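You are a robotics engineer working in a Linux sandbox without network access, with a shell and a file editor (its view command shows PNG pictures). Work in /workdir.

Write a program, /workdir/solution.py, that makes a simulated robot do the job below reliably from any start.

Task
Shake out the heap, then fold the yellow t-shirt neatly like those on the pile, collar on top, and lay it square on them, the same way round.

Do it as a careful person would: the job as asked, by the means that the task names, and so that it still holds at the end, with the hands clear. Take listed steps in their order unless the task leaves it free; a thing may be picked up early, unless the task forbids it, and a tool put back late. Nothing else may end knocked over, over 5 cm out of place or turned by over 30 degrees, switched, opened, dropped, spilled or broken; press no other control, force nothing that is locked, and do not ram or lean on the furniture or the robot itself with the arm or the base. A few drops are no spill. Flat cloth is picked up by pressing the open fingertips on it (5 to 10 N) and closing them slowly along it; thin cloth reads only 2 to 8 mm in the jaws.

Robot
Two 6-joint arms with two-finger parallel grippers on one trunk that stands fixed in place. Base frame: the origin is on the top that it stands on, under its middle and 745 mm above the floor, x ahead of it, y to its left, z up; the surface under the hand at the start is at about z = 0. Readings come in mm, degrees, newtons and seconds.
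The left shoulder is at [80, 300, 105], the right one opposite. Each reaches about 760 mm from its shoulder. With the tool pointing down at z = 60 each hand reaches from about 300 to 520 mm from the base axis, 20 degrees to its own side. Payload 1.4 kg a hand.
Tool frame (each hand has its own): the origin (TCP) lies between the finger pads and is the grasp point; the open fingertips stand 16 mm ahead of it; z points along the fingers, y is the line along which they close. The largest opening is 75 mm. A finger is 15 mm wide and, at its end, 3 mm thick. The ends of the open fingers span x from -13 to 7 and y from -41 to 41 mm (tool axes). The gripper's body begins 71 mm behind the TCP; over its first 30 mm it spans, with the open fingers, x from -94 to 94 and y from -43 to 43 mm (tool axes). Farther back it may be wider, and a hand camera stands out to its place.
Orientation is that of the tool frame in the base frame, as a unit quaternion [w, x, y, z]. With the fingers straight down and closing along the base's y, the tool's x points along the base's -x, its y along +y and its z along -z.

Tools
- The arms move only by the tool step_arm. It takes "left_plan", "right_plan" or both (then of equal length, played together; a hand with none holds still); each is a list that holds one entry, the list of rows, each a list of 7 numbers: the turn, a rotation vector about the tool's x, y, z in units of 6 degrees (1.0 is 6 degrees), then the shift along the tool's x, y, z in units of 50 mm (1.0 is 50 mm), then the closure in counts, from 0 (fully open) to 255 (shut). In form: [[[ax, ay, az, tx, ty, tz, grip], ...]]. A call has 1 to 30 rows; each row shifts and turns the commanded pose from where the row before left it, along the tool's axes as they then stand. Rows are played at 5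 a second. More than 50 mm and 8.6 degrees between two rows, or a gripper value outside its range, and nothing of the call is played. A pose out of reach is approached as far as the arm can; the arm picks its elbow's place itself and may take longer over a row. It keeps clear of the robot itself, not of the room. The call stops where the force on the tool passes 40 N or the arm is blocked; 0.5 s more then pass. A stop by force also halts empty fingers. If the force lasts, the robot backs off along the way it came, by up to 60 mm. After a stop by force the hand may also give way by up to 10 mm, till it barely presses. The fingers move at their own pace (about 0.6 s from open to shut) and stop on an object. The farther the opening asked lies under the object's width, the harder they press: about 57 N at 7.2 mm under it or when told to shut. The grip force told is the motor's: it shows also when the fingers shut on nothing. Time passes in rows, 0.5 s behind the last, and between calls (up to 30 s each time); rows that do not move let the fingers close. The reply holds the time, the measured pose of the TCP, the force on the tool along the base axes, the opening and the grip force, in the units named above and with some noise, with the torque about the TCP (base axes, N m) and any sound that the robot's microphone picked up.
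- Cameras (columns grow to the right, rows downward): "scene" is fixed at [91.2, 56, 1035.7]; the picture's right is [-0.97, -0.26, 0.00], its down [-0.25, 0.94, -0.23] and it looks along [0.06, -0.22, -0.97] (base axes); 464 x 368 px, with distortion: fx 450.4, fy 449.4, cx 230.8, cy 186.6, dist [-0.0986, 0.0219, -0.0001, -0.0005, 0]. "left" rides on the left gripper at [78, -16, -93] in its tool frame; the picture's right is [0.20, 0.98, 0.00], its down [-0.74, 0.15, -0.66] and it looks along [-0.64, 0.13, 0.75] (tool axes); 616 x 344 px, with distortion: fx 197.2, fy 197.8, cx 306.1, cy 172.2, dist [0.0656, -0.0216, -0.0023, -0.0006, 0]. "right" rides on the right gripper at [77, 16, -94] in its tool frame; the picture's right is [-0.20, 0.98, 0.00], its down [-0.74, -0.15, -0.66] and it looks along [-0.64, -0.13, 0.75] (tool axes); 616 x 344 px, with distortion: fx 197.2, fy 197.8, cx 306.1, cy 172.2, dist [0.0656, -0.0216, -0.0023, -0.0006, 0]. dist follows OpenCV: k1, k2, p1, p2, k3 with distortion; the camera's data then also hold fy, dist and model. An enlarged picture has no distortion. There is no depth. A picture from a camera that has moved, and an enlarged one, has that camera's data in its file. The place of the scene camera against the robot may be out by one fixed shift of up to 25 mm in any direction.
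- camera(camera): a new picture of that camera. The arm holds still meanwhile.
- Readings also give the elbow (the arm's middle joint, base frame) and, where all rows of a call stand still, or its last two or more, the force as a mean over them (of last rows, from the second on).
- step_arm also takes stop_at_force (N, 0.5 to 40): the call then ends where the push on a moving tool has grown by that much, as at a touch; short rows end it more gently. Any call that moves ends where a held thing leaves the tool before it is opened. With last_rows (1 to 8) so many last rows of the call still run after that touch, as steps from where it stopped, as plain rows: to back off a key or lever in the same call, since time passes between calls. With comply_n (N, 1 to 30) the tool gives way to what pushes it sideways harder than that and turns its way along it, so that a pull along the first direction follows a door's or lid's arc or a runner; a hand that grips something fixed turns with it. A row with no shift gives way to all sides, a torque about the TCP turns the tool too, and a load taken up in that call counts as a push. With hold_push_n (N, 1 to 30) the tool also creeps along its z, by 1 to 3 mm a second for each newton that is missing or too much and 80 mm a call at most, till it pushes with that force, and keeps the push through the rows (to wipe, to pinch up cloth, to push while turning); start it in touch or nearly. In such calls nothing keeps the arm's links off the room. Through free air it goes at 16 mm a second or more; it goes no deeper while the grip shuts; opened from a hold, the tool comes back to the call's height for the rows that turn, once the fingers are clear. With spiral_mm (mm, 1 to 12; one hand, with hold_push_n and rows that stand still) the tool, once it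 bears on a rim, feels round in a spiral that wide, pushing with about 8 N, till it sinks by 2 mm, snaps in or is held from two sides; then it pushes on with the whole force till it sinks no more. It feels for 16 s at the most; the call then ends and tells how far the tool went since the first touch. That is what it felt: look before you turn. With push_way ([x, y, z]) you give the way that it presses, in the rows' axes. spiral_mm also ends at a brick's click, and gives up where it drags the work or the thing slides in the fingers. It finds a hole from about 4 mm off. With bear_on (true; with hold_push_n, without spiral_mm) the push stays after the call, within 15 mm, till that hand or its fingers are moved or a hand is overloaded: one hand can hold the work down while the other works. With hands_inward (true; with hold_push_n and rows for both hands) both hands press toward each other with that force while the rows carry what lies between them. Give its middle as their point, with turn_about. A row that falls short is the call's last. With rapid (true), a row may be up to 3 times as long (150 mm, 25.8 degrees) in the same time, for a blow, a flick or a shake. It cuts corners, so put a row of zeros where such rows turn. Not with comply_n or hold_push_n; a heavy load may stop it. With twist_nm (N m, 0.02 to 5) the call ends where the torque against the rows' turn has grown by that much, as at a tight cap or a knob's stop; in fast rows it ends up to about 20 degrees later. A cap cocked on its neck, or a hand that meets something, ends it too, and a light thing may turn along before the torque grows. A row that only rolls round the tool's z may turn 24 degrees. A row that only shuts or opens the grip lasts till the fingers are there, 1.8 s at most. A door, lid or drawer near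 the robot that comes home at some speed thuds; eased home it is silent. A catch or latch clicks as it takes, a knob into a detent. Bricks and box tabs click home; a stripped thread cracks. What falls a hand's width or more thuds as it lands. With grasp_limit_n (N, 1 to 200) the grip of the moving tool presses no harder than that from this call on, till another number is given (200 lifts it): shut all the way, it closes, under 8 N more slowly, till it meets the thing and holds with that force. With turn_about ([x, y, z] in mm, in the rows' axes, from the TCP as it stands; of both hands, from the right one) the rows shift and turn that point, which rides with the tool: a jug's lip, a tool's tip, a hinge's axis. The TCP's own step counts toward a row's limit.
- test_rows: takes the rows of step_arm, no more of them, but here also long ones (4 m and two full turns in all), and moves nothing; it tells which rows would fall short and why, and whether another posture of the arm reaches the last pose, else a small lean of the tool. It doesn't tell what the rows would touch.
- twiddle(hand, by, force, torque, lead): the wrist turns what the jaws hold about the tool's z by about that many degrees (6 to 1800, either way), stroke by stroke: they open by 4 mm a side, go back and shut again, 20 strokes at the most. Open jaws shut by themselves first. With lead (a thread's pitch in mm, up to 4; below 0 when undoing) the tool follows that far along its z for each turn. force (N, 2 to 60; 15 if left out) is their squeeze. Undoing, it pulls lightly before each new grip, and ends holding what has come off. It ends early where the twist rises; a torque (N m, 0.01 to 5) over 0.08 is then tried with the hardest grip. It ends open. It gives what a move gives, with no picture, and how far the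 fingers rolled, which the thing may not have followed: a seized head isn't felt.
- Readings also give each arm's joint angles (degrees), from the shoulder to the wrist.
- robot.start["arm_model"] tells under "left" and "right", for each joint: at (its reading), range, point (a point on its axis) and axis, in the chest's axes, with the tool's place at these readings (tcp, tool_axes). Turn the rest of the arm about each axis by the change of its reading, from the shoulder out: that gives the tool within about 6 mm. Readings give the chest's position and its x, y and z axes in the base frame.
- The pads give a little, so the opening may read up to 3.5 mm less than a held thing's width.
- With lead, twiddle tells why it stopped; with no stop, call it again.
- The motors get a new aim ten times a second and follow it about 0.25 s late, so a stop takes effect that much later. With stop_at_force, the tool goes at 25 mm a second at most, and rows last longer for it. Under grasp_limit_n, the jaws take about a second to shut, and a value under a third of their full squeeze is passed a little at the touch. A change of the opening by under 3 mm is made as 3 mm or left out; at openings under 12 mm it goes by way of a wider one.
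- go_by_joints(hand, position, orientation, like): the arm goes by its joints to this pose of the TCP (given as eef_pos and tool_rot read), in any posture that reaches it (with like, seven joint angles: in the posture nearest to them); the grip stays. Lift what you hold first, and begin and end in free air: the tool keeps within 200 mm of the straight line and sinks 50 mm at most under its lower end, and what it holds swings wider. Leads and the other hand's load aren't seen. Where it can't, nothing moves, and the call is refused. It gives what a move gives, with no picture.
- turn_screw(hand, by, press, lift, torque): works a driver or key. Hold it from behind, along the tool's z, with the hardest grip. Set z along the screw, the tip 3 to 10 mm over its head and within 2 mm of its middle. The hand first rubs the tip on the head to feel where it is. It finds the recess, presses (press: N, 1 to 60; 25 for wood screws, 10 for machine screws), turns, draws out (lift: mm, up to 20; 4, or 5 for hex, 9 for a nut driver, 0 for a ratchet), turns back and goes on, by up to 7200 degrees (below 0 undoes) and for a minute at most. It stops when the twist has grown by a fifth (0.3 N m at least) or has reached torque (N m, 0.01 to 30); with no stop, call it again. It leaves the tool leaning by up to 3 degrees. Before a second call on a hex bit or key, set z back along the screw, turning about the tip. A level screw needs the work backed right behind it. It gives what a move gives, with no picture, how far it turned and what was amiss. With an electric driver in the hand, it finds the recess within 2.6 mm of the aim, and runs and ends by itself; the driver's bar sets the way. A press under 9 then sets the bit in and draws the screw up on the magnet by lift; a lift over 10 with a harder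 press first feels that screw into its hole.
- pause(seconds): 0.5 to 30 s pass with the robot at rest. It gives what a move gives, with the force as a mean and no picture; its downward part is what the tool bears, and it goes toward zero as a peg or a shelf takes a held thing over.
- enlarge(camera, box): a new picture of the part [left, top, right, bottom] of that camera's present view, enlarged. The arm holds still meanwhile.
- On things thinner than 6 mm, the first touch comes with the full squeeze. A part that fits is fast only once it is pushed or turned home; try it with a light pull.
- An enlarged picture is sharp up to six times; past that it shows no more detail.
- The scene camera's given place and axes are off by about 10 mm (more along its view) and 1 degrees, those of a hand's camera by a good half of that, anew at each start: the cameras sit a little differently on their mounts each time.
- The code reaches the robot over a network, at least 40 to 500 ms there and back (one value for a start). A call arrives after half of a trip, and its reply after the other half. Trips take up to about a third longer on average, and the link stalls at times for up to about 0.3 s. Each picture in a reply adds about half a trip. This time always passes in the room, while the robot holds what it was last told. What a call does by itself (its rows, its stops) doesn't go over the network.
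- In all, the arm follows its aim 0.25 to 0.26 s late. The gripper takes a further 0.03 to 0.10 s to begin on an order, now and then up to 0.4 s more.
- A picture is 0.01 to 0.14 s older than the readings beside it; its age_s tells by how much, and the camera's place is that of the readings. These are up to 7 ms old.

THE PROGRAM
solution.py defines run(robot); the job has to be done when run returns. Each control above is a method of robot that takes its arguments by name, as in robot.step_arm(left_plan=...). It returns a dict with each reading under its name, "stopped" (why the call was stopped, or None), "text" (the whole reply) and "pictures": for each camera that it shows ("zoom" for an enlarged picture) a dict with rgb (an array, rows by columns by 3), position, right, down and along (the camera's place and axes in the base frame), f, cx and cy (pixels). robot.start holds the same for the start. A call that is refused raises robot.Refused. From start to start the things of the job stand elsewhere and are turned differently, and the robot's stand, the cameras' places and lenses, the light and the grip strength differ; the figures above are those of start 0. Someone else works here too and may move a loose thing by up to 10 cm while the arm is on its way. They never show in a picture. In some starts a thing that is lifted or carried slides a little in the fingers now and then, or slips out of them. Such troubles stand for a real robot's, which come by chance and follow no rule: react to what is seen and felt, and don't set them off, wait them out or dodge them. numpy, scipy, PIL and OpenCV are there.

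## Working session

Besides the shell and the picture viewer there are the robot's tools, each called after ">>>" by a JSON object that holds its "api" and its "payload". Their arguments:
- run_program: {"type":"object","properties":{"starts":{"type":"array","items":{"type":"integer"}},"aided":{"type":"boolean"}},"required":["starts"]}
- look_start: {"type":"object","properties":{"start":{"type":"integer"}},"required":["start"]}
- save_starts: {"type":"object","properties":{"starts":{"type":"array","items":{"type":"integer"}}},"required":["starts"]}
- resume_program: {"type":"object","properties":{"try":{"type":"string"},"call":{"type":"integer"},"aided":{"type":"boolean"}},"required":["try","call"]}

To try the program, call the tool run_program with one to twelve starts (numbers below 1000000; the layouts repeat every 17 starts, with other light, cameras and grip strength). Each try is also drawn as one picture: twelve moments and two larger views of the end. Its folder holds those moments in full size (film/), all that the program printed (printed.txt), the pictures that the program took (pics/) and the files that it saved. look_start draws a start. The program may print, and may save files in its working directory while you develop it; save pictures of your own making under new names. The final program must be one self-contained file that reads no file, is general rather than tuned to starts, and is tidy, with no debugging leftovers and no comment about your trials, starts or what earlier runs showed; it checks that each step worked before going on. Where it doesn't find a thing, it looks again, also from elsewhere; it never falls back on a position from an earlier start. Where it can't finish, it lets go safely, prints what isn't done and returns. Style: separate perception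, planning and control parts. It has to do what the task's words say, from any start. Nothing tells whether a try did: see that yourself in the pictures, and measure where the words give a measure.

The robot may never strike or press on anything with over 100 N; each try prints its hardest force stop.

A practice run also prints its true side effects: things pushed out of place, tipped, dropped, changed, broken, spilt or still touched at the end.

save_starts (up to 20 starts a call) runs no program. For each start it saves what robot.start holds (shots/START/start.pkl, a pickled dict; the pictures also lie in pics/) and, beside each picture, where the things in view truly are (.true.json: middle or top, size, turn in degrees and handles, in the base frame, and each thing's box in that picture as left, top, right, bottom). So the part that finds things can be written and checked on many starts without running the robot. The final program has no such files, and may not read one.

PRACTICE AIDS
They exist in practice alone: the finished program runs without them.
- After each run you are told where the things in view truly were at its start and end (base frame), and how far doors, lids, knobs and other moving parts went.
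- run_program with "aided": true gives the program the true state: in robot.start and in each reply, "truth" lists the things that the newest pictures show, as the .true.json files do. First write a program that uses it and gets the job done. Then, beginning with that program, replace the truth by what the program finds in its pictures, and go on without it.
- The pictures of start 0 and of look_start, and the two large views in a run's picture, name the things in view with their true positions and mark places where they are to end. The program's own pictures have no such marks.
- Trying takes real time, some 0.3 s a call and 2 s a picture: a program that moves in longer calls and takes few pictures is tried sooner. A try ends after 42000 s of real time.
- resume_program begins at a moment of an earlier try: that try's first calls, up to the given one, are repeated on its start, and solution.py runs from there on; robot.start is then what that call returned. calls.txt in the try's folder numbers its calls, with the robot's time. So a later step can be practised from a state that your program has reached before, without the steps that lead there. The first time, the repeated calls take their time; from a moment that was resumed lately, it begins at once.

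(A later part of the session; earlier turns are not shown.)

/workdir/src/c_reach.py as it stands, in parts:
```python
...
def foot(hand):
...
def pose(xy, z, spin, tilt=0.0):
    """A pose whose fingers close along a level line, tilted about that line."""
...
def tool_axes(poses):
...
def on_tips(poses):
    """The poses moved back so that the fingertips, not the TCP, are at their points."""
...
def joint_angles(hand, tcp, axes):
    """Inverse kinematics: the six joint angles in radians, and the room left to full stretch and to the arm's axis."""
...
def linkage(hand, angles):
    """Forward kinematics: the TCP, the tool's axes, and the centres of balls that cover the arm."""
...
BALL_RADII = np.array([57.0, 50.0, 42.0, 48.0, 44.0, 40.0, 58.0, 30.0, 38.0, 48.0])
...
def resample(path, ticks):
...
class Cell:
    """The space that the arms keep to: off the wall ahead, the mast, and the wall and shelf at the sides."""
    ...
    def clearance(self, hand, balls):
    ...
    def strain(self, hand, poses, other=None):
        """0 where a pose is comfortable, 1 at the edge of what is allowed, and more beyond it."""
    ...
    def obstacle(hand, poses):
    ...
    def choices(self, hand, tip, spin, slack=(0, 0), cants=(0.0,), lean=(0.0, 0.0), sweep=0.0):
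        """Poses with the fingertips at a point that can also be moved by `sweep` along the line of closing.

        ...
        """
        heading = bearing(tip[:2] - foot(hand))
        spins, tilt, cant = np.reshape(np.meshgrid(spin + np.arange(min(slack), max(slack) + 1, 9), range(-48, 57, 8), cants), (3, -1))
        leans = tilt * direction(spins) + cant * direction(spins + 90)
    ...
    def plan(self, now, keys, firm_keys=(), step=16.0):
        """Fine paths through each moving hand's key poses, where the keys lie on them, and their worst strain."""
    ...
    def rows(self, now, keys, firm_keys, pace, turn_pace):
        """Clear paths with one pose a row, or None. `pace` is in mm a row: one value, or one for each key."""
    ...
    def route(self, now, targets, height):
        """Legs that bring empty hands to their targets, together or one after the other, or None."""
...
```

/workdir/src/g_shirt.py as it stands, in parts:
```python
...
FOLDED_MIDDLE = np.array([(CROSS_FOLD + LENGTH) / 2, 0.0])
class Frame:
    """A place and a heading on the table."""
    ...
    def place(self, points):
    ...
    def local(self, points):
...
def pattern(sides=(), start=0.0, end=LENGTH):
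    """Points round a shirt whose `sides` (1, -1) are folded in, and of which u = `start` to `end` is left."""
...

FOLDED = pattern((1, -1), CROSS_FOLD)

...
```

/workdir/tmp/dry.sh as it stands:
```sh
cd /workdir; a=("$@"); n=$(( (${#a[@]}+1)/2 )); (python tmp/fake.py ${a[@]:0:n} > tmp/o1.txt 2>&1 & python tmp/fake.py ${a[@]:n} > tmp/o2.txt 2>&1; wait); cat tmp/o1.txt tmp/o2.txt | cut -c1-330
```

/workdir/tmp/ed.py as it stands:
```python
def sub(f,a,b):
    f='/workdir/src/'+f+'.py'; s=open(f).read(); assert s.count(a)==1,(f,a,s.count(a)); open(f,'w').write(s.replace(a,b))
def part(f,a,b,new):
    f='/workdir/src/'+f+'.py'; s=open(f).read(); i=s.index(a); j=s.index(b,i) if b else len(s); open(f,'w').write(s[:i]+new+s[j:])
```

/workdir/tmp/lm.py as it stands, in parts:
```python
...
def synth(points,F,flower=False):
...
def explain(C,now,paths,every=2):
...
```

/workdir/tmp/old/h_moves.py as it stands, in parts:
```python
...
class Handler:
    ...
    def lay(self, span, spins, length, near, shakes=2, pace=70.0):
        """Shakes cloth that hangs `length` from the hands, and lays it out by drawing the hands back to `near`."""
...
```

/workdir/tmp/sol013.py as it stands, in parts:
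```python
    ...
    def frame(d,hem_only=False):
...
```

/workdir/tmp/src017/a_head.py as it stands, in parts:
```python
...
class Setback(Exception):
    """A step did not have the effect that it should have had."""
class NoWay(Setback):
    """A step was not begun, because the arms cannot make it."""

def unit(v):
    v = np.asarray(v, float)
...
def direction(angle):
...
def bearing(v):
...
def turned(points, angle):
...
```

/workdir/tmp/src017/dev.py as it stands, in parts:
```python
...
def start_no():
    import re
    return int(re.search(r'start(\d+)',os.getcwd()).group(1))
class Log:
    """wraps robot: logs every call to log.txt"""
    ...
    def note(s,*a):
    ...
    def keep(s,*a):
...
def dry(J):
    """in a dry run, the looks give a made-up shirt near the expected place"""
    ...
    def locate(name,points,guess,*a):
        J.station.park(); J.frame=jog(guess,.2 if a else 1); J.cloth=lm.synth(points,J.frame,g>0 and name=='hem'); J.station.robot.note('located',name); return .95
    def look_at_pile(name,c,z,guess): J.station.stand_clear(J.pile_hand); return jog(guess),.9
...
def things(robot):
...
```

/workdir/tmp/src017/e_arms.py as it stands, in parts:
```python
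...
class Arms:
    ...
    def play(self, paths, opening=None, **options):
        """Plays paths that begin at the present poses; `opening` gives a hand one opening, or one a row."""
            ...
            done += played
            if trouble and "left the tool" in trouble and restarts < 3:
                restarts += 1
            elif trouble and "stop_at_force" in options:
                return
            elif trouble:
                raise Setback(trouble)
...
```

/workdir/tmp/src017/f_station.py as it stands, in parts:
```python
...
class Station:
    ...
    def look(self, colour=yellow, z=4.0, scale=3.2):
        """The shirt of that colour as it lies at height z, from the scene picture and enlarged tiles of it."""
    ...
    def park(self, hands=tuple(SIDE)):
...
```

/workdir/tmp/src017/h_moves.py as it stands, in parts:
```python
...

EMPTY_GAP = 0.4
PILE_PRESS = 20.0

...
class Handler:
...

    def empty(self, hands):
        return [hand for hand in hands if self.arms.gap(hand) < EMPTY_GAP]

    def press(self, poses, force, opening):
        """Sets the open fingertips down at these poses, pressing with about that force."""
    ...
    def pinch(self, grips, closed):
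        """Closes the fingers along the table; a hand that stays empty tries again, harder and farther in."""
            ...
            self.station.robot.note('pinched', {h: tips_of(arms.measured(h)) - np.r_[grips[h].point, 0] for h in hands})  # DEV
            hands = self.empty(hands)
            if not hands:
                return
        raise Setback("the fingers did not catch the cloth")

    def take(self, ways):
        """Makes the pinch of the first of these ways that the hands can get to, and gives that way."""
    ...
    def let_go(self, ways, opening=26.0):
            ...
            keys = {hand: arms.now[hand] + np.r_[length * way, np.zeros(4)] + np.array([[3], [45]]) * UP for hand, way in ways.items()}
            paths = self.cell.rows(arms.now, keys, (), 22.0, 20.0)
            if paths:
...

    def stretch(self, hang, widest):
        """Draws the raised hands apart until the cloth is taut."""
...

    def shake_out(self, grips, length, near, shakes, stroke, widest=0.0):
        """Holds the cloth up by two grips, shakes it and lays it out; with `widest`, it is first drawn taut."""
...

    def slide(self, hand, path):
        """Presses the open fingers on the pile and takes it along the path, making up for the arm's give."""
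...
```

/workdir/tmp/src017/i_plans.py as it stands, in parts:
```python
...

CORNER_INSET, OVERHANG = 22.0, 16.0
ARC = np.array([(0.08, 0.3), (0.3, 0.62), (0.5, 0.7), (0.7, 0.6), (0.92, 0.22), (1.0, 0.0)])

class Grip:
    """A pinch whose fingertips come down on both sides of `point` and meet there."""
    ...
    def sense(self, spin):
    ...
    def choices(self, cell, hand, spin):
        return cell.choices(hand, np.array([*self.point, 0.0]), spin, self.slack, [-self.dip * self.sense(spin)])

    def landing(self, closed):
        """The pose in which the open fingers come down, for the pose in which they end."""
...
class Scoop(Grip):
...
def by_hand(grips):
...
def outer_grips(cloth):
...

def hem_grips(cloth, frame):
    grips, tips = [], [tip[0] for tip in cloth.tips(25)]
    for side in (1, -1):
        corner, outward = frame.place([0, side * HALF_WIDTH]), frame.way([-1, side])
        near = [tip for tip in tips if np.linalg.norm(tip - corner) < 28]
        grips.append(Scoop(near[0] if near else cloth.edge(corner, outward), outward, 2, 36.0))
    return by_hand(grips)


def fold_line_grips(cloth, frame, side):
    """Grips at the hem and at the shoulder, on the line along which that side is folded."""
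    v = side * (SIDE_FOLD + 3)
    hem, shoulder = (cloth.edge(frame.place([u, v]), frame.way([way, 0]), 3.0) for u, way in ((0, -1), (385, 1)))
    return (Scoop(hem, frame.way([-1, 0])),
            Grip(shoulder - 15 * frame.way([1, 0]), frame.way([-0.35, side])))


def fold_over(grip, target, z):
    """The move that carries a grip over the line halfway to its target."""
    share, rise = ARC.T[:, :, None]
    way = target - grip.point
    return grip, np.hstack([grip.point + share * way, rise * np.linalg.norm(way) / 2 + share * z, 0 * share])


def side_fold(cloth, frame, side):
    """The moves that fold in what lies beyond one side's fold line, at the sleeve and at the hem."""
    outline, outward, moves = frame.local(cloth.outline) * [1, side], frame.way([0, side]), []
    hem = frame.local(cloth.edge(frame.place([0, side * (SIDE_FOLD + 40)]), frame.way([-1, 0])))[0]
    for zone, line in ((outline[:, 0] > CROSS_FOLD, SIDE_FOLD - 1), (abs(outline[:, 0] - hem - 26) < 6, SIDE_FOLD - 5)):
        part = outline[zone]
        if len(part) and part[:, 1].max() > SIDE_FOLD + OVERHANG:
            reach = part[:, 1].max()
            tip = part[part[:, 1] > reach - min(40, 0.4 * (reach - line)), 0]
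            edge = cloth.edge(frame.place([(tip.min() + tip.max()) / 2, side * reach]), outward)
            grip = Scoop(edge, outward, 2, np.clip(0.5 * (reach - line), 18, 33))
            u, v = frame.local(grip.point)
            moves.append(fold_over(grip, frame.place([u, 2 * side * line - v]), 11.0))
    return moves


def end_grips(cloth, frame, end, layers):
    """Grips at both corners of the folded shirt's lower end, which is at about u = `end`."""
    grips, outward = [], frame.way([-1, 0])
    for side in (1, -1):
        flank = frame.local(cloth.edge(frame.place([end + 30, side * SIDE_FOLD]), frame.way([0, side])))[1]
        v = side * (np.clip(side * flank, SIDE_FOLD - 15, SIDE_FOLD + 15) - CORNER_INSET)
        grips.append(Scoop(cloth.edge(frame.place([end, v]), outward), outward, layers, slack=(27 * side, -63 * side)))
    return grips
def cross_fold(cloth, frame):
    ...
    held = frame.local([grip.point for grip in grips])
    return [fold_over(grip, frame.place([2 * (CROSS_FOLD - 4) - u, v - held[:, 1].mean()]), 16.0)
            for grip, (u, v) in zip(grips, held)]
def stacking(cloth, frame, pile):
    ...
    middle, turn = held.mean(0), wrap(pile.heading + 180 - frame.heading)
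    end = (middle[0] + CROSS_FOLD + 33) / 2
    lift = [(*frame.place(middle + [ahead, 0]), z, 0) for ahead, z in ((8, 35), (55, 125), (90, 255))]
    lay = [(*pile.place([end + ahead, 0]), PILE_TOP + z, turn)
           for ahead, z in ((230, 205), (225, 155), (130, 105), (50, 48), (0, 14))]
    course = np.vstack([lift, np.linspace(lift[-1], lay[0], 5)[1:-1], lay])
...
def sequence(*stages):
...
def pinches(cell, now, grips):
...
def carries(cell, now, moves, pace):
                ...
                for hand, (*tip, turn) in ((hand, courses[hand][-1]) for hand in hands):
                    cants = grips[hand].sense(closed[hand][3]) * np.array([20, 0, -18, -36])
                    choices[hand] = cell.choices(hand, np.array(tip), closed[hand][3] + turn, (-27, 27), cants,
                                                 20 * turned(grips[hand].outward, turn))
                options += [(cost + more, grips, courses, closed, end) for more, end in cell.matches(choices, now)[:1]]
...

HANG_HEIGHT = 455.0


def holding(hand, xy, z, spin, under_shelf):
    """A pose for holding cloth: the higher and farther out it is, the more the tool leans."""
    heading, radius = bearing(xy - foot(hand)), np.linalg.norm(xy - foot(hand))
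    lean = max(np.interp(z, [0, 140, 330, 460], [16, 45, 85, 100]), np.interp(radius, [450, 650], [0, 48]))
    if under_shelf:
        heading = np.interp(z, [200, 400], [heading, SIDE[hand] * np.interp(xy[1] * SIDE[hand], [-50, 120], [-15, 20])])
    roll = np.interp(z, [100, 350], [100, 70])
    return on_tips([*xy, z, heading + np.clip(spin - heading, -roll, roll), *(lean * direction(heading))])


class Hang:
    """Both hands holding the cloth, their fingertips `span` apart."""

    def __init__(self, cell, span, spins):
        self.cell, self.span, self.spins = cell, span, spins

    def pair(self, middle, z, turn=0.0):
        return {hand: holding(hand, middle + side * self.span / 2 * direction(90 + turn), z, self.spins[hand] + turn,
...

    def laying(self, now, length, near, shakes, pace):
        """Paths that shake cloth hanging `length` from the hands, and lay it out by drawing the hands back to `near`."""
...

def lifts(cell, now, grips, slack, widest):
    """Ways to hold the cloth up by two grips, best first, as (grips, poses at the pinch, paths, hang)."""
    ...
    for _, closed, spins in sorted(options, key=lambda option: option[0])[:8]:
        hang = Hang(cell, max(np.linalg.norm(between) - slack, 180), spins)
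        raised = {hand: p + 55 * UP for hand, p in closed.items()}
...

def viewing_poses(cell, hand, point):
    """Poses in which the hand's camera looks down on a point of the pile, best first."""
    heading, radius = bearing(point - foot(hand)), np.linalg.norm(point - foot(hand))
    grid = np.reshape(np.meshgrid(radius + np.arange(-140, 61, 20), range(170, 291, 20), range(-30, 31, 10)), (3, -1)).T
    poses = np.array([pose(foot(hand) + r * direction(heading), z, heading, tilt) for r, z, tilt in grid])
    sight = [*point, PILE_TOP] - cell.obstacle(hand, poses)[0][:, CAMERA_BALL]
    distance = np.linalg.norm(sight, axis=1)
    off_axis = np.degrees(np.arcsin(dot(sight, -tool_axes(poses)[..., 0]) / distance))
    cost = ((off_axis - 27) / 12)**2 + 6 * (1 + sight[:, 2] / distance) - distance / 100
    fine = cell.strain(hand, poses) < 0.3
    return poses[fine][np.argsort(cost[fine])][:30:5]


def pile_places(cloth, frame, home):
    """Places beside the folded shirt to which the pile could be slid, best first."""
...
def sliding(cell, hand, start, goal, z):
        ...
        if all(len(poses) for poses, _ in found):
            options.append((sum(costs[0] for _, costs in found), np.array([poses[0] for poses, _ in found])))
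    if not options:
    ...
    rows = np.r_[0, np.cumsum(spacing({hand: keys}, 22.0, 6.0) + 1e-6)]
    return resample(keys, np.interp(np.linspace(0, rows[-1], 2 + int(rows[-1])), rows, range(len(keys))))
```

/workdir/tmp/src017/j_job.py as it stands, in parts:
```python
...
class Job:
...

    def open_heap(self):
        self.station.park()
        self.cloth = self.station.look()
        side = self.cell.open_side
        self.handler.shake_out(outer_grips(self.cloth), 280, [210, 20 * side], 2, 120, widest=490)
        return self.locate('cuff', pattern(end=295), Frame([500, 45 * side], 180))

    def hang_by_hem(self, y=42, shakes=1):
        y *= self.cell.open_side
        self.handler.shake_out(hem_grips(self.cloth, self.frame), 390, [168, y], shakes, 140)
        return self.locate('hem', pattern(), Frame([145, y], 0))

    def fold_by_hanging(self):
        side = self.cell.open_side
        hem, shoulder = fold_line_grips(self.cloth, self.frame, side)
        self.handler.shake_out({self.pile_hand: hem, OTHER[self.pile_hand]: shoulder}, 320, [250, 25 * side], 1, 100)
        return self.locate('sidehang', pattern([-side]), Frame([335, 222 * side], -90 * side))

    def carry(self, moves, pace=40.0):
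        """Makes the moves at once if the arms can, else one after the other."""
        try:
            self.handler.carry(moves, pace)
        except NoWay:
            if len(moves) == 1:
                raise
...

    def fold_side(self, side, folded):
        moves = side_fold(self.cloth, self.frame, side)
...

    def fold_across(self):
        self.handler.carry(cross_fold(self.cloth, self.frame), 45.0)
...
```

```bash
cd /workdir && python - <<'E'
import sys; sys.path.insert(0,'tmp')
from ed import *
f='i_plans'
sub(f,'CORNER_INSET, OVERHANG = 22.0, 16.0\n','CORNER_INSET, OVERHANG, STROKE_ROOM = 18.0, 13.0, 20.0\nV = dict(hem=2, side=1, z=6)  # DEV\n')
sub(f,"self.slack, [-self.dip * self.sense(spin)])","self.slack, [-self.dip * self.sense(spin)],\n                            sweep=self.sweep * self.sense(spin))")
part(f,'def hem_grips','def fold_over','''def hem_grips(cloth, frame):
    grips, tips = [], [tip[0] for tip in cloth.tips(25)]
    for side in (1, -1):
        corner, outward = frame.place([0, side * HALF_WIDTH]), frame.way([-1, side])
        near = [tip for tip in tips if np.linalg.norm(tip - corner) < 28]
        corner = near[0] if near else cloth.edge(corner, outward)
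        down, aside = frame.way([-1, 0]), frame.way([0, side])
        if V['hem'] == 1:
            grips.append(Scoop(corner, outward, 2, 24.0))
        if V['hem'] in (2, 4):
            flank = cloth.edge(corner - 22 * down, aside, 3.0)
            grips.append(Scoop(cloth.edge(flank - 12 * aside, down, 3.0), down, 2, 21.0 if V['hem'] == 2 else 16.0, (9 * side, -27 * side)))
        if V['hem'] == 3:
            hem = cloth.edge(corner - 26 * aside, down, 3.0)
            grips.append(Scoop(cloth.edge(hem - 9 * down, aside, 3.0), aside, 2, 26.0, (-9 * side, 18 * side)))
    return by_hand(grips)


def curls(cloth, frame):
    """Where the fingers have to spread to roll out the hem, if it has curled back at its corners."""
    down, found = frame.way([-1, 0]), []
    for v in (HALF_WIDTH - 28, 28 - HALF_WIDTH):
        short = frame.local(cloth.edge(frame.place([20, v]), down))[0]
        if short > 15:
            found.append(Scoop(frame.place([min(2 * short - 48, 25), v]), down, 2.5, 60.0, (-18, 18)))
    return found


def fold_line_grips(cloth, frame, side):
    """Grips at the hem and at the shoulder, on the line along which that side is folded."""
    up = frame.way([1, 0])
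    hem = cloth.edge(frame.place([0, side * (SIDE_FOLD - 2)]), -up, 3.0)
    shoulder = cloth.edge(frame.place([407, side * (SIDE_FOLD + 10)]), up, 3.0)
    return (Grip(hem + 12 * up, frame.way([0, side]), 48.0, (-18, 18)) if V['side'] == 1 else Scoop(hem, -up, 2, 20.0),
            Grip(shoulder - 15 * up, frame.way([-0.35, side])))


''')
part(f,'def side_fold','def end_grips','''def side_fold(cloth, frame, side):
    """The moves that fold in what lies beyond one side's fold line, at the sleeve and nearest to the hem."""
    (u, v), outward, moves = (frame.local(cloth.outline) * [1, side]).T, frame.way([0, side]), []
    for upper in (True, False):
        zone = u > CROSS_FOLD + 15 if upper else u < CROSS_FOLD - 45
        reach = v[zone].max(initial=0)
        overhang = reach - SIDE_FOLD
        if overhang > (OVERHANG if upper else OVERHANG / 2):
            tip = u[zone & (v > reach - min(40, 0.4 * overhang))]
            at = (tip.min() + tip.max()) / 2
            edge = cloth.edge(frame.place([at if upper else min(at, tip.min() + 22), side * reach]), outward)
            grip = Scoop(edge, outward, 2, np.clip(0.5 * overhang, 18, 30))
            held = frame.local(grip.point)
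            line = min(SIDE_FOLD + 5, side * held[1] - 18) if upper else SIDE_FOLD - 11
            moves.append(fold_over(grip, frame.place([held[0], 2 * side * line - held[1]]), 13.0))
    return moves


''')
sub(f,"np.clip(side * flank, SIDE_FOLD - 15, SIDE_FOLD + 15)","np.clip(side * flank, SIDE_FOLD - 12, SIDE_FOLD + 15)")
sub(f,"outward, layers, slack=(27 * side, -63 * side))","outward, layers, END_DEPTH, (27 * side, -63 * side))")
sub(f,"CORNER_INSET, OVERHANG, STROKE_ROOM = 18.0, 13.0, 20.0","CORNER_INSET, END_DEPTH, OVERHANG, STROKE_ROOM = 18.0, 28.0, 13.0, 20.0")
sub(f,"v - held[:, 1].mean()]), 16.0)","v - held[:, 1].mean()]), 19.0)")
sub(f,"CROSS_FOLD + 33) / 2","CROSS_FOLD + END_DEPTH) / 2")
sub(f,"(50, 48), (0, 14))]","(50, 52), (0, 22))]")
sub(f,'''                    choices[hand] = cell.choices(hand, np.array(tip), closed[hand][3] + turn, (-27, 27), cants,
                                                 20 * turned(grips[hand].outward, turn))''','''                    choices[hand] = cell.choices(hand, np.array(tip), closed[hand][3] + turn, (-27, 27), cants,
                                                 20 * turned(grips[hand].outward, turn), -sense * STROKE_ROOM)''')
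sub(f,"                    cants = grips[hand].sense(closed[hand][3]) * np.array([20, 0, -18, -36])","                    sense = grips[hand].sense(closed[hand][3])\n                    cants = sense * np.array([20, 0, -18, -36])")
part(f,'    def laying(self','def lifts','''    def laying(self, now, lay):
        """Paths that shake the cloth, lower its edge to the table, and lay it out by drawing the hands back."""
        side = self.cell.open_side
        shaking = [self.aloft(575, z) for z in (max(lay.length, 370), 460) * lay.shakes]
        for more, inward in ((0, 0), (15, 0), (15, 15), (30, 15), (50, 25), (80, 35)):
            x, stages = lay.x + more, []
            for ahead, z in ((620, max(lay.length + 35, 400)), (620, lay.length + 14), (620 - lay.sweep, lay.length - 18),
                             (min(x + 200, 600 - lay.sweep), 158), (x + 55, 42), (x, V['z'])):
                y = lay.y - inward + (ahead - x) * np.tan(np.radians(lay.slant))
                stages.append(self.pair([ahead, side * (max(y, side * self.aside()) if z > 295 else y)], z, side * lay.slant))
            paths = self.cell.rows(now, sequence(*shaking, *stages), (), [120] * len(shaking) + [25, 40, 35] + [lay.pace] * 3, 24)
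            if paths:
                return paths
        raise Setback("no way to lay the shirt down")


''')
sub(f,'HANG_HEIGHT = 455.0\n','''HANG_HEIGHT = 455.0


class Lay(NamedTuple):
    """How cloth that hangs `length` from the hands is laid out; y and slant count towards the pile's side."""
    length: float
    x: float
    y: float
    stroke: float
    slant: float = 0.0
    shakes: int = 0
    sweep: float = 50.0
    pace: float = 55.0
    widest: float = 0.0


BY_CUFFS = Lay(280, 210, 20, stroke=120, shakes=2, pace=70, widest=490)
BY_HEM = Lay(400, 178, 0, stroke=170, slant=5.0)
BY_SIDE = Lay(228, 240, 25, stroke=150, sweep=140)
''')
part(f,'def viewing_poses','def pile_places','''def viewing_poses(cell, hand, point):
    """Poses in which the hand's camera has the whole pile in view, the steepest view first."""
    heading, radius = bearing(point - foot(hand)), np.linalg.norm(point - foot(hand))
    grid = np.reshape(np.meshgrid(radius + np.arange(-160, 41, 20), range(170, 291, 20), range(-20, 31, 5)), (3, -1)).T
    poses = np.array([pose(foot(hand) + r * direction(heading), z, heading, tilt) for r, z, tilt in grid])
    sight = [*point, PILE_TOP] - cell.obstacle(hand, poses)[0][:, CAMERA_BALL]
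    out, down = sight[:, :2] @ direction(heading), -sight[:, 2]
    cut_off = np.maximum(down * np.tan(np.radians(grid[:, 2])) - out + PILE_RADIUS, 0)
    cost = out / down + (cut_off / 40)**2
    fine = cell.strain(hand, poses) < 0.3
    return poses[fine][np.argsort(cost[fine])][:30:5]


''')
sub(f,"np.array([poses[0] for poses, _ in found])","np.array([poses[0, 0] for poses, _ in found])")
sub(f,"    return resample(keys, np.interp(np.linspace(0, rows[-1], 2 + int(rows[-1])), rows, range(len(keys))))",
"    ticks = np.r_[0.0, 0.08, 0.16, 0.28, 0.5, np.linspace(min(1, rows[-1]), rows[-1], 1 + int(rows[-1]))]\n    return resample(keys, np.interp(ticks, rows, range(len(keys))))")
sub('a_head','import re\n','import re\nfrom typing import NamedTuple\n')
f='e_arms'
sub(f,'''            if trouble and "left the tool" in trouble and restarts < 3:
                restarts += 1
            elif trouble and "stop_at_force" in options:
                return
''','''            if trouble and "left the tool" in trouble and restarts < 5:
                restarts += 1
            elif trouble and "stop_at_force" in options:
                return
            elif trouble and "out of reach" in trouble and restarts < 5:
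                restarts, done = restarts + 1, done + 1
''')
f='h_moves'
sub(f,'''            hands = self.empty(hands)
            if not hands:
                return
        raise Setback("the fingers did not catch the cloth")''','''            hands = self.empty(hands, ONE_LAYER_GAP)
            if not hands:
                return
        if self.empty(hands):
            raise Missed("the fingers did not catch the cloth")''')
sub(f,'EMPTY_GAP = 0.4\n','EMPTY_GAP, ONE_LAYER_GAP = 0.4, 1.0\n')
sub(f,'''    def empty(self, hands):
        return [hand for hand in hands if self.arms.gap(hand) < EMPTY_GAP]''','''    def empty(self, hands, least=EMPTY_GAP):
        return [hand for hand in hands if self.arms.gap(hand) < least]''')
part(f,'    def take(self','    def stretch','''    def hover(self, poses, opening):
        """Brings the hands over these poses, if they can get there."""
        for rise in (60, 40):
            up = self.cell.rows({**self.arms.now, **poses}, {hand: [p + rise * UP] for hand, p in poses.items()}, (), 80, 20)
            legs = up and self.cell.route(self.arms.now, {hand: up[hand][-1] for hand in poses}, 135)
            if legs:
                for paths in legs:
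                    self.arms.play(paths, opening)
                return True
        return False

    def take(self, ways):
        """Makes the pinch of the first of these ways that the hands can get to, and gives that way."""
        for way in ways:
            grips, closed = way[:2]
            if self.hover({hand: grip.landing(closed[hand]) for hand, grip in grips.items()},
                          {hand: grip.opening for hand, grip in grips.items()}):
                self.station.robot.note('take', closed, {h: p[-1] for h, p in way[2].items()})  # DEV
                self.pinch(grips, closed)
                return way
        raise NoWay("the hands cannot get to the cloth")

    def roll_out(self, scoop):
        """A scoop in reverse: one finger holds the cloth down, and the other strokes outward over it."""
        arms, hand = self.arms, "left" if scoop.point[1] > 0 else "right"
        for _, closed in sorted((found[0] for found in pinches(self.cell, arms.now, {hand: scoop}) if found), key=lambda way: way[0]):
            if self.hover(closed, {hand: 0.0}):
                self.press(closed, 5, None)
                shares = np.array([0, 0.17, 0.38, 0.62, 0.86, 1.0])
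                arms.play({hand: arms.now[hand] + shares[:, None] * (scoop.landing(closed[hand]) - closed[hand])},
                          {hand: scoop.opening * np.array([0.25, 0.5, 0.75, 1, 1])})
                return self.draw_off({hand: scoop.outward}, 0)

    def draw_off(self, ways, stroke=42):
        arms = self.arms
        for length in range(stroke, -1, -7):
            keys = {hand: arms.now[hand] + np.r_[length * way, np.zeros(4)] + np.array([[0.2], [45]]) * UP for hand, way in ways.items()}
            paths = self.cell.rows(arms.now, keys, [0], 22.0, 20.0)
            if paths:
                self.station.robot.note('stroke', length)  # DEV
                return arms.play(paths)
        arms.play({hand: arms.now[hand] + np.array([[0], [12], [25]]) * UP for hand in ways})

    def let_go(self, ways):
        """Opens the fingers a little, and strokes the pinched cloth flat by drawing them off the given ways."""
        slipped = self.empty(ways)
        self.arms.grip({hand: 14 + self.arms.gap(hand) for hand in ways})
        self.draw_off(ways)
        if slipped:
            self.station.robot.note('SLIPPED', slipped)  # DEV

    def carry(self, moves, pace=40.0):
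        """Makes one move, or two at once."""
        _, _, paths, courses = self.take(carries(self.cell, self.arms.now, moves, pace))
        self.arms.play(paths)
        self.let_go({hand: unit(course[-1, :2] - course[-2, :2]) for hand, course in courses.items()})

''')
part(f,'    def shake_out','    def slide','''    def shake_out(self, grips, lay):
        """Holds the cloth up by two grips, shakes it and lays it out."""
        _, _, paths, hang = self.take(lifts(self.cell, self.arms.now, grips, 15 if lay.widest else -16, lay.widest))
        self.arms.play(paths)
        if lay.widest:
            self.stretch(hang, lay.widest)
        self.station.robot.note('span', hang.span)  # DEV
        self.arms.play(hang.laying(self.arms.now, lay))
        self.let_go({hand: direction(lay.stroke * side) for hand, side in SIDE.items()})

''')
sub('a_head','def unit(v)','''class Missed(Setback):
    """The fingers came up empty, and the cloth lies as before."""


def unit(v)''')
f='j_job'
part(f,'    def open_heap','    def carry(self','''    def open_heap(self):
        self.station.park()
        self.cloth = self.station.look()
        self.handler.shake_out(outer_grips(self.cloth), BY_CUFFS)
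        return self.locate('cuff', pattern(end=295), Frame([480, 45 * self.cell.open_side], 180))

    def hang_by_hem(self, lay=BY_HEM):
        self.handler.shake_out(hem_grips(self.cloth, self.frame), lay)
        return self.locate('hem', without_hem(pattern()), Frame([155, 0], lay.slant * self.cell.open_side))

    def smooth_hem(self):
        strokes = curls(self.cloth, self.frame)
        for scoop in strokes:
            self.handler.roll_out(scoop)
        if strokes:
            self.locate('smoothed', without_hem(pattern()), self.frame, 20, 5)

    def fold_by_hanging(self, lay=BY_SIDE):
        side = self.cell.open_side
        hem, shoulder = fold_line_grips(self.cloth, self.frame, side)
        self.handler.shake_out({self.pile_hand: hem, OTHER[self.pile_hand]: shoulder}, lay)
        return self.locate('sidehang', without_hem(pattern([-side])), Frame([325, 228 * side], -90 * side))

''')
part(f,'    def fold_side','    def fold_across','''    def fold_side(self, side, folded, name='side'):
        moves = side_fold(self.cloth, self.frame, side)
        if moves:
            self.carry(moves)
            self.locate(name, without_hem(pattern(folded)), self.frame, 20, 5)

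''')
sub('g_shirt','FOLDED = pattern(','''def without_hem(points):
    return points[points[:, 0] > 60]


FOLDED = pattern(''')
sub('dev',"lm.synth(points,J.frame,g>0 and name=='hem')","lm.synth(points if name in ('cuff','half') else j.pattern([k for k in (1,-1) if (points[:,1]*k).max()<120]),J.frame,g>0 and name=='hem')")
E
cat > solution.py <<'E'
import sys; sys.path.insert(0,'/workdir/src')
from j_job import *
from dev import *
@guarded
def run(robot):
    s=start_no(); J=Job(robot); dry(J)
    V['hem'],V['z'],V['side']={0:(2,5,1),1:(1,5,1),2:(3,5,1),5:(4,5,1),13:(2,7,1),12:(1,7,1),3:(2,5,1),4:(1,5,2),6:(3,5,1),7:(4,5,2),10:(2,7,1),16:(4,7,1)}.get(s%17,(2,5,1))
    robot.note('variant',V)
    J.prepare(); g=J.cell.open_side; robot.keep('state',J.cell.offsets,J.station.correction)
    J.open_heap(); fit=J.hang_by_hem(BY_HEM._replace(stroke={1:155,2:175,3:115,4:175}[V['hem']]))
    if fit<.45: return
    J.smooth_hem()
    if J.cloth.flower is not None: J.fold_by_hanging(); J.fold_side(g,(1,-1))
    else: J.fold_side(g,[g]); J.fold_side(-g,(1,-1))
    for side in (g,-g): J.fold_side(side,(1,-1),'tuck')
    J.fold_across()
    home,fit=J.find_pile(); robot.note('home',home.place(FOLDED_MIDDLE),home.heading,fit,things(robot))
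    pile=J.fetch_pile(home); robot.note(things(robot))
    try: J.lay_on(pile); robot.note(things(robot))
    except NoWay as e: robot.note('NoWay',e)
    end,fit=J.return_pile(pile,home); robot.note('end',end.place(FOLDED_MIDDLE),end.heading,fit,things(robot))
E
time bash tmp/dry.sh 0 1 2 5 13 12 3 4 6 7 10 16
```

```text
0 sim 193.4 cpu 11.8 ['# calib setback right 320 -130']
1 sim 208.6 cpu 12.7 ['# calib setback right 320 -130']
2 sim 186.4 cpu 10.6 []
5 sim 199.6 cpu 10.6 []
13 sim 201.8 cpu 11.2 []
12 sim 199.8 cpu 11.3 []
3 sim 203.2 cpu 9.0 []
4 sim 197.2 cpu 10.7 []
6 sim 93.2 cpu 4.6 ['File "/workdir/solution.py", line 13, in run']
7 sim 183.8 cpu 23.8 []
10 sim 99.2 cpu 5.6 ['File "/workdir/solution.py", line 13, in run']
16 sim 97.4 cpu 5.7 ['File "/workdir/solution.py", line 13, in run']
real	1m9.122s
user	2m4.960s
sys	0m2.765s
```

```bash
cd /workdir; for s in 6 10 16; do tail -4 tmp/f_start$s/log.txt | cut -c1-150|grep -v "^$"|tail -1; done; for s in 0 1 2 5 13 12 3 4 7; do echo $s $(grep -E "stroke|one by|goal" tmp/f_start$s/log.txt | tr -d '#\n'); done
cat > tmp/e6.py <<'E'
import sys; sys.path.insert(0,'tmp')
from lm import *
from i_plans import *
C=Cell(); C.open_side=1
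now={h:pose([450.0, 310.0 * SIDE[h]], 120.0, 0.0, 68.0) for h in SIDE}
for x,y,hd in ((155,0,5),(140,0,5),(170,0,5),(155,20,5),(155,-20,5),(155,0,10),(155,0,0),(170,20,8)):
  for sv in (1,2):
    V['side']=sv; F=Frame([x,y],hd); c=synth(pattern(),F); a,b=fold_line_grips(c,F,1); G=dict(left=a,right=b); t=time.time()
    P=pinches(C,now,G); r=next(lifts(C,now,G,-16,0),None)
    print(x,y,hd,sv,[(len(p),round(p[0][0],1) if p else 0) for p in P],r and [p.round() for p in r[1].values()],round(time.time()-t,1))
E
python tmp/e6.py | sed 's/np.float64//g; s/array//g'
```

```text
a_head.NoWay: the hands cannot get to the cloth
a_head.NoWay: the hands cannot get to the cloth
a_head.NoWay: the hands cannot get to the cloth
0 stroke 7 stroke 7 stroke 42 stroke 42 stroke 35 goal [ 390. -279.5] 186.0 stroke 42
1 stroke 7 stroke 7 stroke 42 stroke 42 stroke 35 goal [ 390. -262.5] 186.0 stroke 42
2 stroke 7 stroke 7 stroke 42 stroke 42 stroke 42 goal [ 390. -248.5] 186.0 stroke 42
5 stroke 0 stroke 7 stroke 42 stroke 42 stroke 28 goal [ 390. -264.5] 186.0 stroke 42
13 stroke 0 stroke 0 stroke 42 stroke 42 stroke 35 goal [ 390. -260.5] 186.0 stroke 42
12 stroke 7 stroke 7 stroke 42 stroke 42 stroke 42 goal [ 390. -275.5] 186.0 stroke 42
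3 stroke 7 stroke 7 stroke 42 stroke 42 stroke 42 goal [390. 240.] 6.0 stroke 42
4 stroke 0 stroke 7 stroke 28 stroke 42 stroke 42 goal [390. 240.] 6.0 stroke 42
7 stroke 0 stroke 7 stroke 28 stroke 42 stroke 42 goal [390. 240.] 18.0 stroke 28
155 0 5 1 [(0, 0), (0, 0), (0, 0), (0, 0)] None 0.0
155 0 5 2 [(0, 0), (0, 0), (0, 0), (0, 0)] None 0.0
140 0 5 1 [(0, 0), (40, (3.7)), (0, 0), (40, (3.3))] [([143.,  93.,  16.,   5.,   0.,   0.]), ([514., 133.,  16.,  33.,  33.,  22.])] 0.2
140 0 5 2 [(0, 0), (40, (3.0)), (0, 0), (5, (8.6))] [([150.,  95.,  17., -76.,   4.,  -7.]), ([514., 133.,  16.,  33.,  33.,  22.])] 0.3
170 0 5 1 [(0, 0), (0, 0), (0, 0), (0, 0)] None 0.0
170 0 5 2 [(0, 0), (0, 0), (0, 0), (0, 0)] None 0.0
155 20 5 1 [(0, 0), (0, 0), (0, 0), (0, 0)] None 0.0
155 20 5 2 [(0, 0), (0, 0), (0, 0), (0, 0)] None 0.0
155 -20 5 1 [(0, 0), (40, (3.5)), (0, 0), (40, (3.0))] [([158.,  73.,  16.,   5.,   0.,   0.]), ([529., 113.,  16.,  33.,  33.,  22.])] 0.2
155 -20 5 2 [(0, 0), (40, (3.1)), (0, 0), (40, (5.8))] [([165.,  75.,  17., -76.,   4.,  -7.]), ([530., 111.,  16.,  42.,  30.,  27.])] 0.2
155 0 10 1 [(0, 0), (0, 0), (0, 0), (0, 0)] None 0.0
155 0 10 2 [(0, 0), (0, 0), (0, 0), (0, 0)] None 0.0
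155 0 0 1 [(0, 0), (40, (3.7)), (0, 0), (40, (2.9))] [([166.,  92.,  16.,   0.,   0.,   0.]), ([539.,  99.,  16.,  28.,  35.,  19.])] 0.2
155 0 0 2 [(0, 0), (40, (2.7)), (0, 0), (40, (5.1))] [([173.,  94.,  17., -81.,   4.,  -8.]), ([539.,  99.,  16.,  28.,  35.,  19.])] 0.3
170 20 8 1 [(0, 0), (0, 0), (0, 0), (0, 0)] None 0.0
170 20 8 2 [(0, 0), (0, 0), (0, 0), (0, 0)] None 0.0
```

```bash
cd /workdir && cat > tmp/e7.py <<'E'
import sys; sys.path.insert(0,'tmp')
from lm import *
from i_plans import *
C=Cell(); C.open_side=1
for tip in ((545,140),(560,150),(580,160)):
  for tilt in (32,40,48,56):
    p=on_tips(pose(tip,0,42,tilt)); a,room=joint_angles('right',p[:3],tool_axes(p)); B=linkage('right',a)[2]
    print(tip,tilt,np.degrees(a).round(),round(room),C.clearance('right',B).round(),(B[:,2]-BALL_RADII+8).round()[5:9])
print()
for spin in (-90,-70,-45,0):
  for x in (135,150,165,180):
    P,c=C.choices('left',np.array([x,147,6.]),spin,(0,0),np.arange(-30,31,10))
    print(spin,x,len(P),P[:2,0,3:].round().tolist(),c[:2],'| holding',C.strain('left',holding('left',np.array([x,147.]),6,spin,False)).round(1))
E
python tmp/e7.py
```

```text
(545, 140) 32 [42. 76. 14. 59. -0.  0.] -21 23.0 [139.  65.  23.  26.]
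(545, 140) 40 [42. 76. 14. 50. -0.  0.] -4 14.0 [139.  70.  14.  33.]
(545, 140) 48 [42. 58. 54. 20. -0.  0.] 13 -3.0 [127.  64.  -3.  30.]
(545, 140) 56 [42. 52. 71.  1. -0.  0.] 29 -21.0 [111.  56. -21.  25.]
(560, 150) 32 [42. 76. 14. 58.  0. -0.] -30 19.0 [135.  61.  19.  22.]
(560, 150) 40 [42. 77. 14. 50.  0. -0.] -12 10.0 [135.  66.  10.  29.]
(560, 150) 48 [42. 65. 40. 26.  0. -0.] 4 -3.0 [127.  64.  -3.  30.]
(560, 150) 56 [42. 57. 62.  5.  0. -0.] 20 -21.0 [111.  56. -21.  25.]
(580, 160) 32 [41. 76. 14. 58.  0. -0.] -40 14.0 [131.  57.  14.  17.]
(580, 160) 40 [41. 77. 14. 49.  0. -0.] -23 6.0 [130.  62.   6.  24.]
(580, 160) 48 [41. 79. 14. 40.  0. -0.] -6 -4.0 [125.  63.  -4.  28.]
(580, 160) 56 [41. 64. 48. 12.  1. -0.] 9 -21.0 [111.  56. -21.  25.]

-90 135 26 [[-90.0, -10.0, 8.0], [-90.0, -10.0, 16.0]] [0.2 0.3] | holding 4.9
-90 150 35 [[-90.0, -0.0, 8.0], [-90.0, -10.0, -0.0]] [0.1 0.1] | holding 3.8
-90 165 43 [[-90.0, 0.0, 0.0], [-90.0, -0.0, 8.0]] [0.1 0.1] | holding 2.7
-90 180 53 [[-90.0, 0.0, 0.0], [-90.0, -0.0, 8.0]] [0.1 0.2] | holding 1.5
-70 135 29 [[-70.0, 4.0, 18.0], [-70.0, 13.0, 22.0]] [0.4 0.4] | holding 5.3
-70 150 35 [[-70.0, -12.0, 4.0], [-70.0, -5.0, 15.0]] [0.1 0.2] | holding 4.7
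-70 165 39 [[-70.0, -3.0, 8.0], [-70.0, 7.0, 11.0]] [0.1 0.1] | holding 3.9
-70 180 43 [[-70.0, 0.0, 0.0], [-70.0, -3.0, 8.0]] [0.  0.1] | holding 2.9
-45 135 36 [[-45.0, -6.0, 6.0], [-45.0, 1.0, 13.0]] [0.1 0.1] | holding 3.3
-45 150 40 [[-45.0, -6.0, 6.0], [-45.0, 7.0, 7.0]] [0.1 0.1] | holding 3.1
-45 165 40 [[-45.0, 0.0, 0.0], [-45.0, -6.0, 6.0]] [0. 0.] | holding 2.8
-45 180 42 [[-45.0, 0.0, 0.0], [-45.0, -6.0, 6.0]] [0. 0.] | holding 2.3
0 135 30 [[0.0, -16.0, 10.0], [0.0, -24.0, 0.0]] [0.6 0.7] | holding 2.4
0 150 43 [[0.0, -8.0, 0.0], [0.0, 0.0, 10.0]] [0.3 0.4] | holding 1.4
0 165 54 [[0.0, 0.0, 0.0], [0.0, -8.0, 0.0]] [0.3 0.3] | holding 0.3
0 180 59 [[0.0, 0.0, 0.0], [0.0, -8.0, 0.0]] [0.2 0.3] | holding 0.0
```

```bash
cd /workdir && python - <<'E'
import sys; sys.path.insert(0,'tmp')
from ed import *
sub('c_reach',"range(-48, 57, 8)","range(-52, 45, 8)")
sub('h_moves',"self.cell.rows(arms.now, keys, [0], 22.0, 20.0)","self.cell.rows(arms.now, keys, (), 22.0, 20.0)")
sub('i_plans',"    lean = max(np.interp(z, [0, 140, 330, 460], [16, 45, 85, 100]), np.interp(radius, [450, 650], [0, 48]))",
"    lean = np.interp(z, [0, 140, 330, 460], [np.interp(radius, [160, 280, 520, 650], [-12, 16, 16, 45]), 45, 85, 100])")
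sub('i_plans',"def fold_line_grips(cloth, frame, side):","def fold_line_grips(cloth, frame, side, inset):")
sub('i_plans',"Grip(shoulder - 15 * up,","Grip(shoulder - inset * up,")
part('j_job','        hem, shoulder = fold_line','        return self.locate(\'sidehang\'','''        hands = (self.pile_hand, OTHER[self.pile_hand])
        self.handler.shake_out([dict(zip(hands, fold_line_grips(self.cloth, self.frame, side, inset)))
                                for inset in (15, 24, 35, 50)], lay)
''')
sub('j_job',"shake_out(outer_grips(self.cloth),","shake_out([outer_grips(self.cloth)],")
sub('j_job',"shake_out(hem_grips(self.cloth, self.frame),","shake_out([hem_grips(self.cloth, self.frame)],")
sub('h_moves','''grips, lay):
        """Holds the cloth up by two grips, shakes it and lays it out."""
        _, _, paths, hang = self.take(lifts(self.cell, self.arms.now, grips, 15 if lay.widest else -16, lay.widest))''','''pairs, lay):
        """Holds the cloth up by the first pair of grips that can be made, shakes it and lays it out."""
        _, _, paths, hang = self.take(way for grips in pairs for way in lifts(self.cell, self.arms.now, grips, lay.widest))''')
sub('i_plans',"def lifts(cell, now, grips, slack, widest):","def lifts(cell, now, grips, widest):")
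sub('i_plans',"np.linalg.norm(between) - slack, 180)","np.linalg.norm(between) + (-15 if widest else 16), 180)")
E
time bash tmp/dry.sh 0 1 2 5 3 4 6 7 10 16;for s in 0 1 2 5 3 4 6 7 10 16; do echo $s $(grep -E "stroke|one by|goal" tmp/f_start$s/log.txt | tr -d '#\n') $(awk '/located cuff/,/located hem/' tmp/f_start$s/log.txt | grep -A1 span | tail -1 | grep -o "[lr] \[[^]]*\]"); done
```

```text
0 sim 195.4 cpu 15.6 ['# calib setback right 320 -130']
1 sim 203.0 cpu 16.0 ['# calib setback right 320 -130']
2 sim 179.0 cpu 12.7 []
5 sim 193.8 cpu 13.0 []
3 sim 197.8 cpu 10.3 []
4 sim 196.4 cpu 14.2 []
6 sim 186.6 cpu 19.8 []
7 sim 185.4 cpu 19.2 []
10 sim 177.0 cpu 21.5 []
16 sim 198.0 cpu 14.7 []
0 stroke 42 stroke 42 stroke 42 stroke 42 stroke 42 goal [ 390. -279.5] 186.0 stroke 42 l [187.2, 151.2, 21.9] r [161.2, -153.7, 21.4]
1 stroke 42 stroke 42 stroke 42 stroke 42 stroke 42 goal [ 390. -262.5] 186.0 stroke 42 l [186.0, 144.7, 21.5] r [160.8, -148.2, 21.9]
2 stroke 42 stroke 42 stroke 42 stroke 42 stroke 42 goal [ 390. -248.5] 186.0 stroke 42 l [190.5, 143.9, 20.6] r [166.3, -140.6, 21.5]
5 stroke 42 stroke 42 stroke 42 stroke 42 stroke 42 goal [ 390. -264.5] 186.0 stroke 42 l [192.8, 155.7, 23.0] r [163.5, -154.0, 21.8]
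3 stroke 42 stroke 42 stroke 42 stroke 42 stroke 42 goal [390. 240.] 6.0 stroke 42 l [166.2, 154.8, 22.1] r [192.6, -155.9, 21.6]
4 stroke 42 stroke 42 stroke 42 stroke 42 stroke 42 goal [390. 240.] 6.0 stroke 42 l [169.0, 150.8, 21.8] r [188.1, -149.1, 21.4]
6 stroke 42 stroke 42 stroke 42 stroke 42 stroke 42 goal [390. 240.] 18.0 stroke 42 l [166.8, 141.4, 21.2] r [188.1, -140.6, 21.0]
7 stroke 42 stroke 42 stroke 42 stroke 42 stroke 42 goal [390. 240.] 6.0 stroke 42 l [157.5, 150.9, 19.1] r [192.6, -155.2, 22.3]
10 stroke 42 stroke 42 stroke 42 stroke 42 stroke 42 goal [390. 240.] 18.0 l [166.3, 151.6, 23.6] r [192.7, -155.1, 24.5]
16 stroke 42 stroke 42 stroke 42 stroke 42 stroke 42 goal [390. 240.] 6.0 stroke 42 l [162.8, 149.6, 24.5] r [188.2, -150.5, 23.7]
real	1m30.246s
user	2m24.558s
sys	0m2.521s
```

```bash
cd /workdir && cat > tmp/e8.py <<'E'
import sys; sys.path.insert(0,'/workdir/tmp')
from lm import *
from i_plans import *
g=int(sys.argv[1]); C=Cell(); C.open_side=g; rng=np.random.default_rng(0)
now={h:pose([450.0, 310.0 * SIDE[h]], 120.0, 0.0, 68.0) for h in SIDE}
rows=C.rows; calls=[]
def spy(now,keys,*a):
    r=rows(now,keys,*a); calls.append((now,keys)); return r
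C.rows=spy
for k in range(int(sys.argv[2])):
    F=Frame(np.array([480,-30] if g<0 else [325,-95])+rng.normal(0,12,2),(-5 if g<0 else -92)+rng.normal(0,5),FOLDED_MIDDLE); c=synth(FOLDED,F)
    G=Frame(np.array([390,255*g])+rng.normal(0,10,2),(186 if g<0 else 6)+rng.normal(0,5),FOLDED_MIDDLE)
    t=time.time(); C.last_cost=-1; calls.clear(); r=next(carries(C,now,stacking(c,F,G),45),None)
    print(F.place(FOLDED_MIDDLE).round(),round(F.heading),G.place(FOLDED_MIDDLE).round(),round(G.heading),round(time.time()-t,1),len(calls),round(C.last_cost,1),r and [(h[0],p[0].round().astype(int).tolist(),p[-1].round().astype(int).tolist()) for h,p in r[2].items()],flush=True)
    if not r and calls and len(sys.argv)>3:
        p=C.plan(*calls[0],[-1])[0]; explain(C,calls[0][0],p,2)
E
(python tmp/e8.py 1 10 v > tmp/o1.txt & python tmp/e8.py -1 10 v > tmp/o2.txt; wait); cat tmp/o1.txt tmp/o2.txt | cut -c1-220
```

```text
[327. -97.] -89 [391. 250.] 8 0.8 1 8.7 [('r', [402, -6, 16, 154, -1, -10], [313, 153, 88, 71, 12, 34]), ('l', [240, -7, 16, -17, 32, -20], [290, 318, 88, -91, 20, -12])]
[341. -84.] -96 [377. 249.] 6 0.7 1 9.0 [('r', [423, -2, 17, 156, 7, -14], [294, 157, 88, 78, 25, 23]), ('l', [261, 13, 15, -6, 43, -14], [278, 323, 88, -84, 23, -26])]
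[297. -98.] -98 [383. 250.] 4 0.7 1 7.9 [('r', [388, -21, 16, 154, -8, -7], [301, 157, 88, 76, 8, 35]), ('l', [226, 5, 16, -26, 28, -25], [286, 322, 87, -104, 19, -9])]
[330. -82.] -93 [404. 248.] 8 0.6 1 8.7 [('r', [410, 3, 16, 159, 0, -10], [322, 153, 87, 80, 26, 32]), ('l', [248, 10, 16, -3, 36, -11], [301, 318, 88, -73, 27, -21])]
[336. -94.] -96 [381. 250.] 7 0.9 1 8.5 [('r', [421, -12, 16, 156, 0, -10], [298, 155, 87, 79, 26, 32]), ('l', [259, 3, 16, -6, 35, -13], [279, 322, 88, -74, 27, -21])]
[313. -98.] -93 [395. 257.] 8 0.7 1 8.5 [('r', [394, -12, 16, 150, -1, -10], [318, 160, 88, 71, 12, 34]), ('l', [232, -2, 16, -21, 30, -22], [294, 325, 88, -91, 20, -12])]
[317. -97.] -88 [405. 242.] 14 9.5 4 12.7 None
0  [227, -16, 15, 29, 43, 13] j6:8 rm68 cl7 | [387, -4, 17, 164, 17, -15] j6:7 rm43 cl22 | 28 [3, 1]
2  [227, -21, 38, 29, 56, 6] j6:7 rm62 cl13 | [387, -9, 40, 164, 17, 10] j6:-1 rm73 cl18 | 31 [8, 6]
4  [227, -31, 63, 29, 62, 2] j6:8 rm62 cl14 | [388, -19, 65, 164, 25, 35] j6:-3 rm58 cl18 | 25 [8, 6]
76  [308, 306, 96, -41, 27, -24] j4:39 rm34 cl60 | [346, 144, 95, 86, 22, 26] j4:43 rm25 cl52 | 66 [6, 6]
[341. -86.] -91 [387. 270.] 16 4.8 2 13.8 None
0  [254, 5, 15, -1, 44, -10] j3:37 rm55 cl7 | [417, 4, 17, 161, 8, -13] j6:5 rm23 cl26 | 30 [6, 6]
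2  [254, -1, 38, -1, 55, -10] j5:31 rm54 cl7 | [417, -2, 40, 161, 17, 12] j6:-1 rm69 cl23 | 31 [8, 6]
4  [254, -11, 63, -1, 59, -10] j5:26 rm56 cl16 | [417, -11, 64, 161, 25, 37] j6:-2 rm64 cl21 | 28 [8, 6]
76  [288, 329, 95, -74, 27, -22] j6:29 rm25 cl70 | [332, 168, 95, 88, 21, 27] j4:41 rm20 cl67 | 54 [6, 6]
[347. -79.] -90 [378. 255.] 9 2.5 1 9.2 None
0  [259, 10, 15, 0, 44, -10] j3:36 rm54 cl7 | [422, 11, 17, 162, 8, -13] j6:4 rm19 cl26 | 30 [6, 6]
2  [259, 5, 38, 0, 55, -11] j5:32 rm52 cl7 | [422, 5, 40, 162, 16, 12] j6:-1 rm64 cl25 | 33 [8, 6]
4  [259, -5, 63, 0, 59, -14] j5:30 rm52 cl20 | [422, -4, 64, 162, 25, 37] j6:-2 rm66 cl22 | 29 [8, 6]
74  [287, 326, 95, -81, 24, -25] j6:21 rm26 cl77 | [312, 161, 95, 81, 23, 24] j4:41 rm23 cl65 | 53 [6, 6]
[310. -90.] -90 [397. 243.] 3 0.7 1 10.7 [('r', [386, -1, 16, 153, -1, -10], [311, 154, 88, 66, 15, 33]), ('l', [223, 3, 15, -27, 35, -28], [303, 319, 87, -105, 18, -9])]
[482. -32.] -2 [ 391. -260.] 188 0.5 1 7.5 [('l', [395, 49, 16, -83, 10, -3], [456, -165, 85, -82, 41, -31]), ('r', [392, -116, 16, 97, 5, 37], [482, -329, 88, 98, 16, 14])]
[496. -19.] -9 [ 377. -261.] 186 0.5 1 7.6 [('l', [419, 71, 16, -90, 10, -4], [447, -166, 87, -75, 29, -38]), ('r', [397, -91, 16, 90, 9, 36], [467, -333, 88, 105, 14, 16])]
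[452. -33.] -11 [ 383. -260.] 184 0.5 1 7.3 [('l', [384, 67, 16, 61, -5, -29], [458, -167, 86, 58, 16, -43]), ('r', [349, -96, 17, 79, 13, 18], [470, -334, 88, 94, 17, 13])]
[485. -17.] -6 [ 404. -262.] 188 0.5 1 7.5 [('l', [407, 76, 16, 66, -2, -29], [474, -163, 86, 62, 18, -42]), ('r', [388, -90, 17, 84, 12, 19], [495, -330, 88, 98, 16, 14])]
[491. -29.] -9 [ 381. -260.] 187 0.5 1 7.3 [('l', [415, 61, 16, -90, 10, -4], [449, -163, 87, -74, 29, -37]), ('r', [392, -101, 16, 90, 9, 36], [472, -330, 88, 106, 14, 17])]
[468. -33.] -6 [ 395. -253.] 188 0.5 1 7.5 [('l', [387, 60, 16, -96, 7, -29], [460, -158, 85, -82, 41, -31]), ('r', [371, -105, 17, 84, 12, 19], [487, -321, 88, 98, 16, 14])]
[472. -32.] -1 [ 405. -268.] 194 0.6 1 7.6 [('l', [385, 54, 16, -91, 9, -28], [461, -164, 85, -85, 39, -33]), ('r', [381, -112, 17, 89, 10, 20], [503, -327, 88, 104, 15, 16])]
[496. -21.] -4 [ 387. -240.] 196 0.5 1 6.4 [('l', [412, 63, 16, -85, 10, -3], [443, -134, 87, -56, 24, -37]), ('r', [403, -101, 16, 95, 6, 37], [486, -293, 88, 106, 16, 9])]
[502. -14.] -3 [ 378. -255.] 189 0.6 1 6.7 [('l', [417, 68, 16, -84, 10, -3], [444, -155, 87, -81, 25, -41]), ('r', [409, -96, 16, 96, 6, 37], [471, -319, 88, 108, 16, 9])]
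[465. -25.] -3 [ 397. -267.] 183 0.5 1 7.8 [('l', [380, 64, 16, -93, 8, -28], [472, -175, 84, -96, 31, -48]), ('r', [371, -103, 17, 87, 11, 19], [481, -340, 88, 84, 18, 2])]
```

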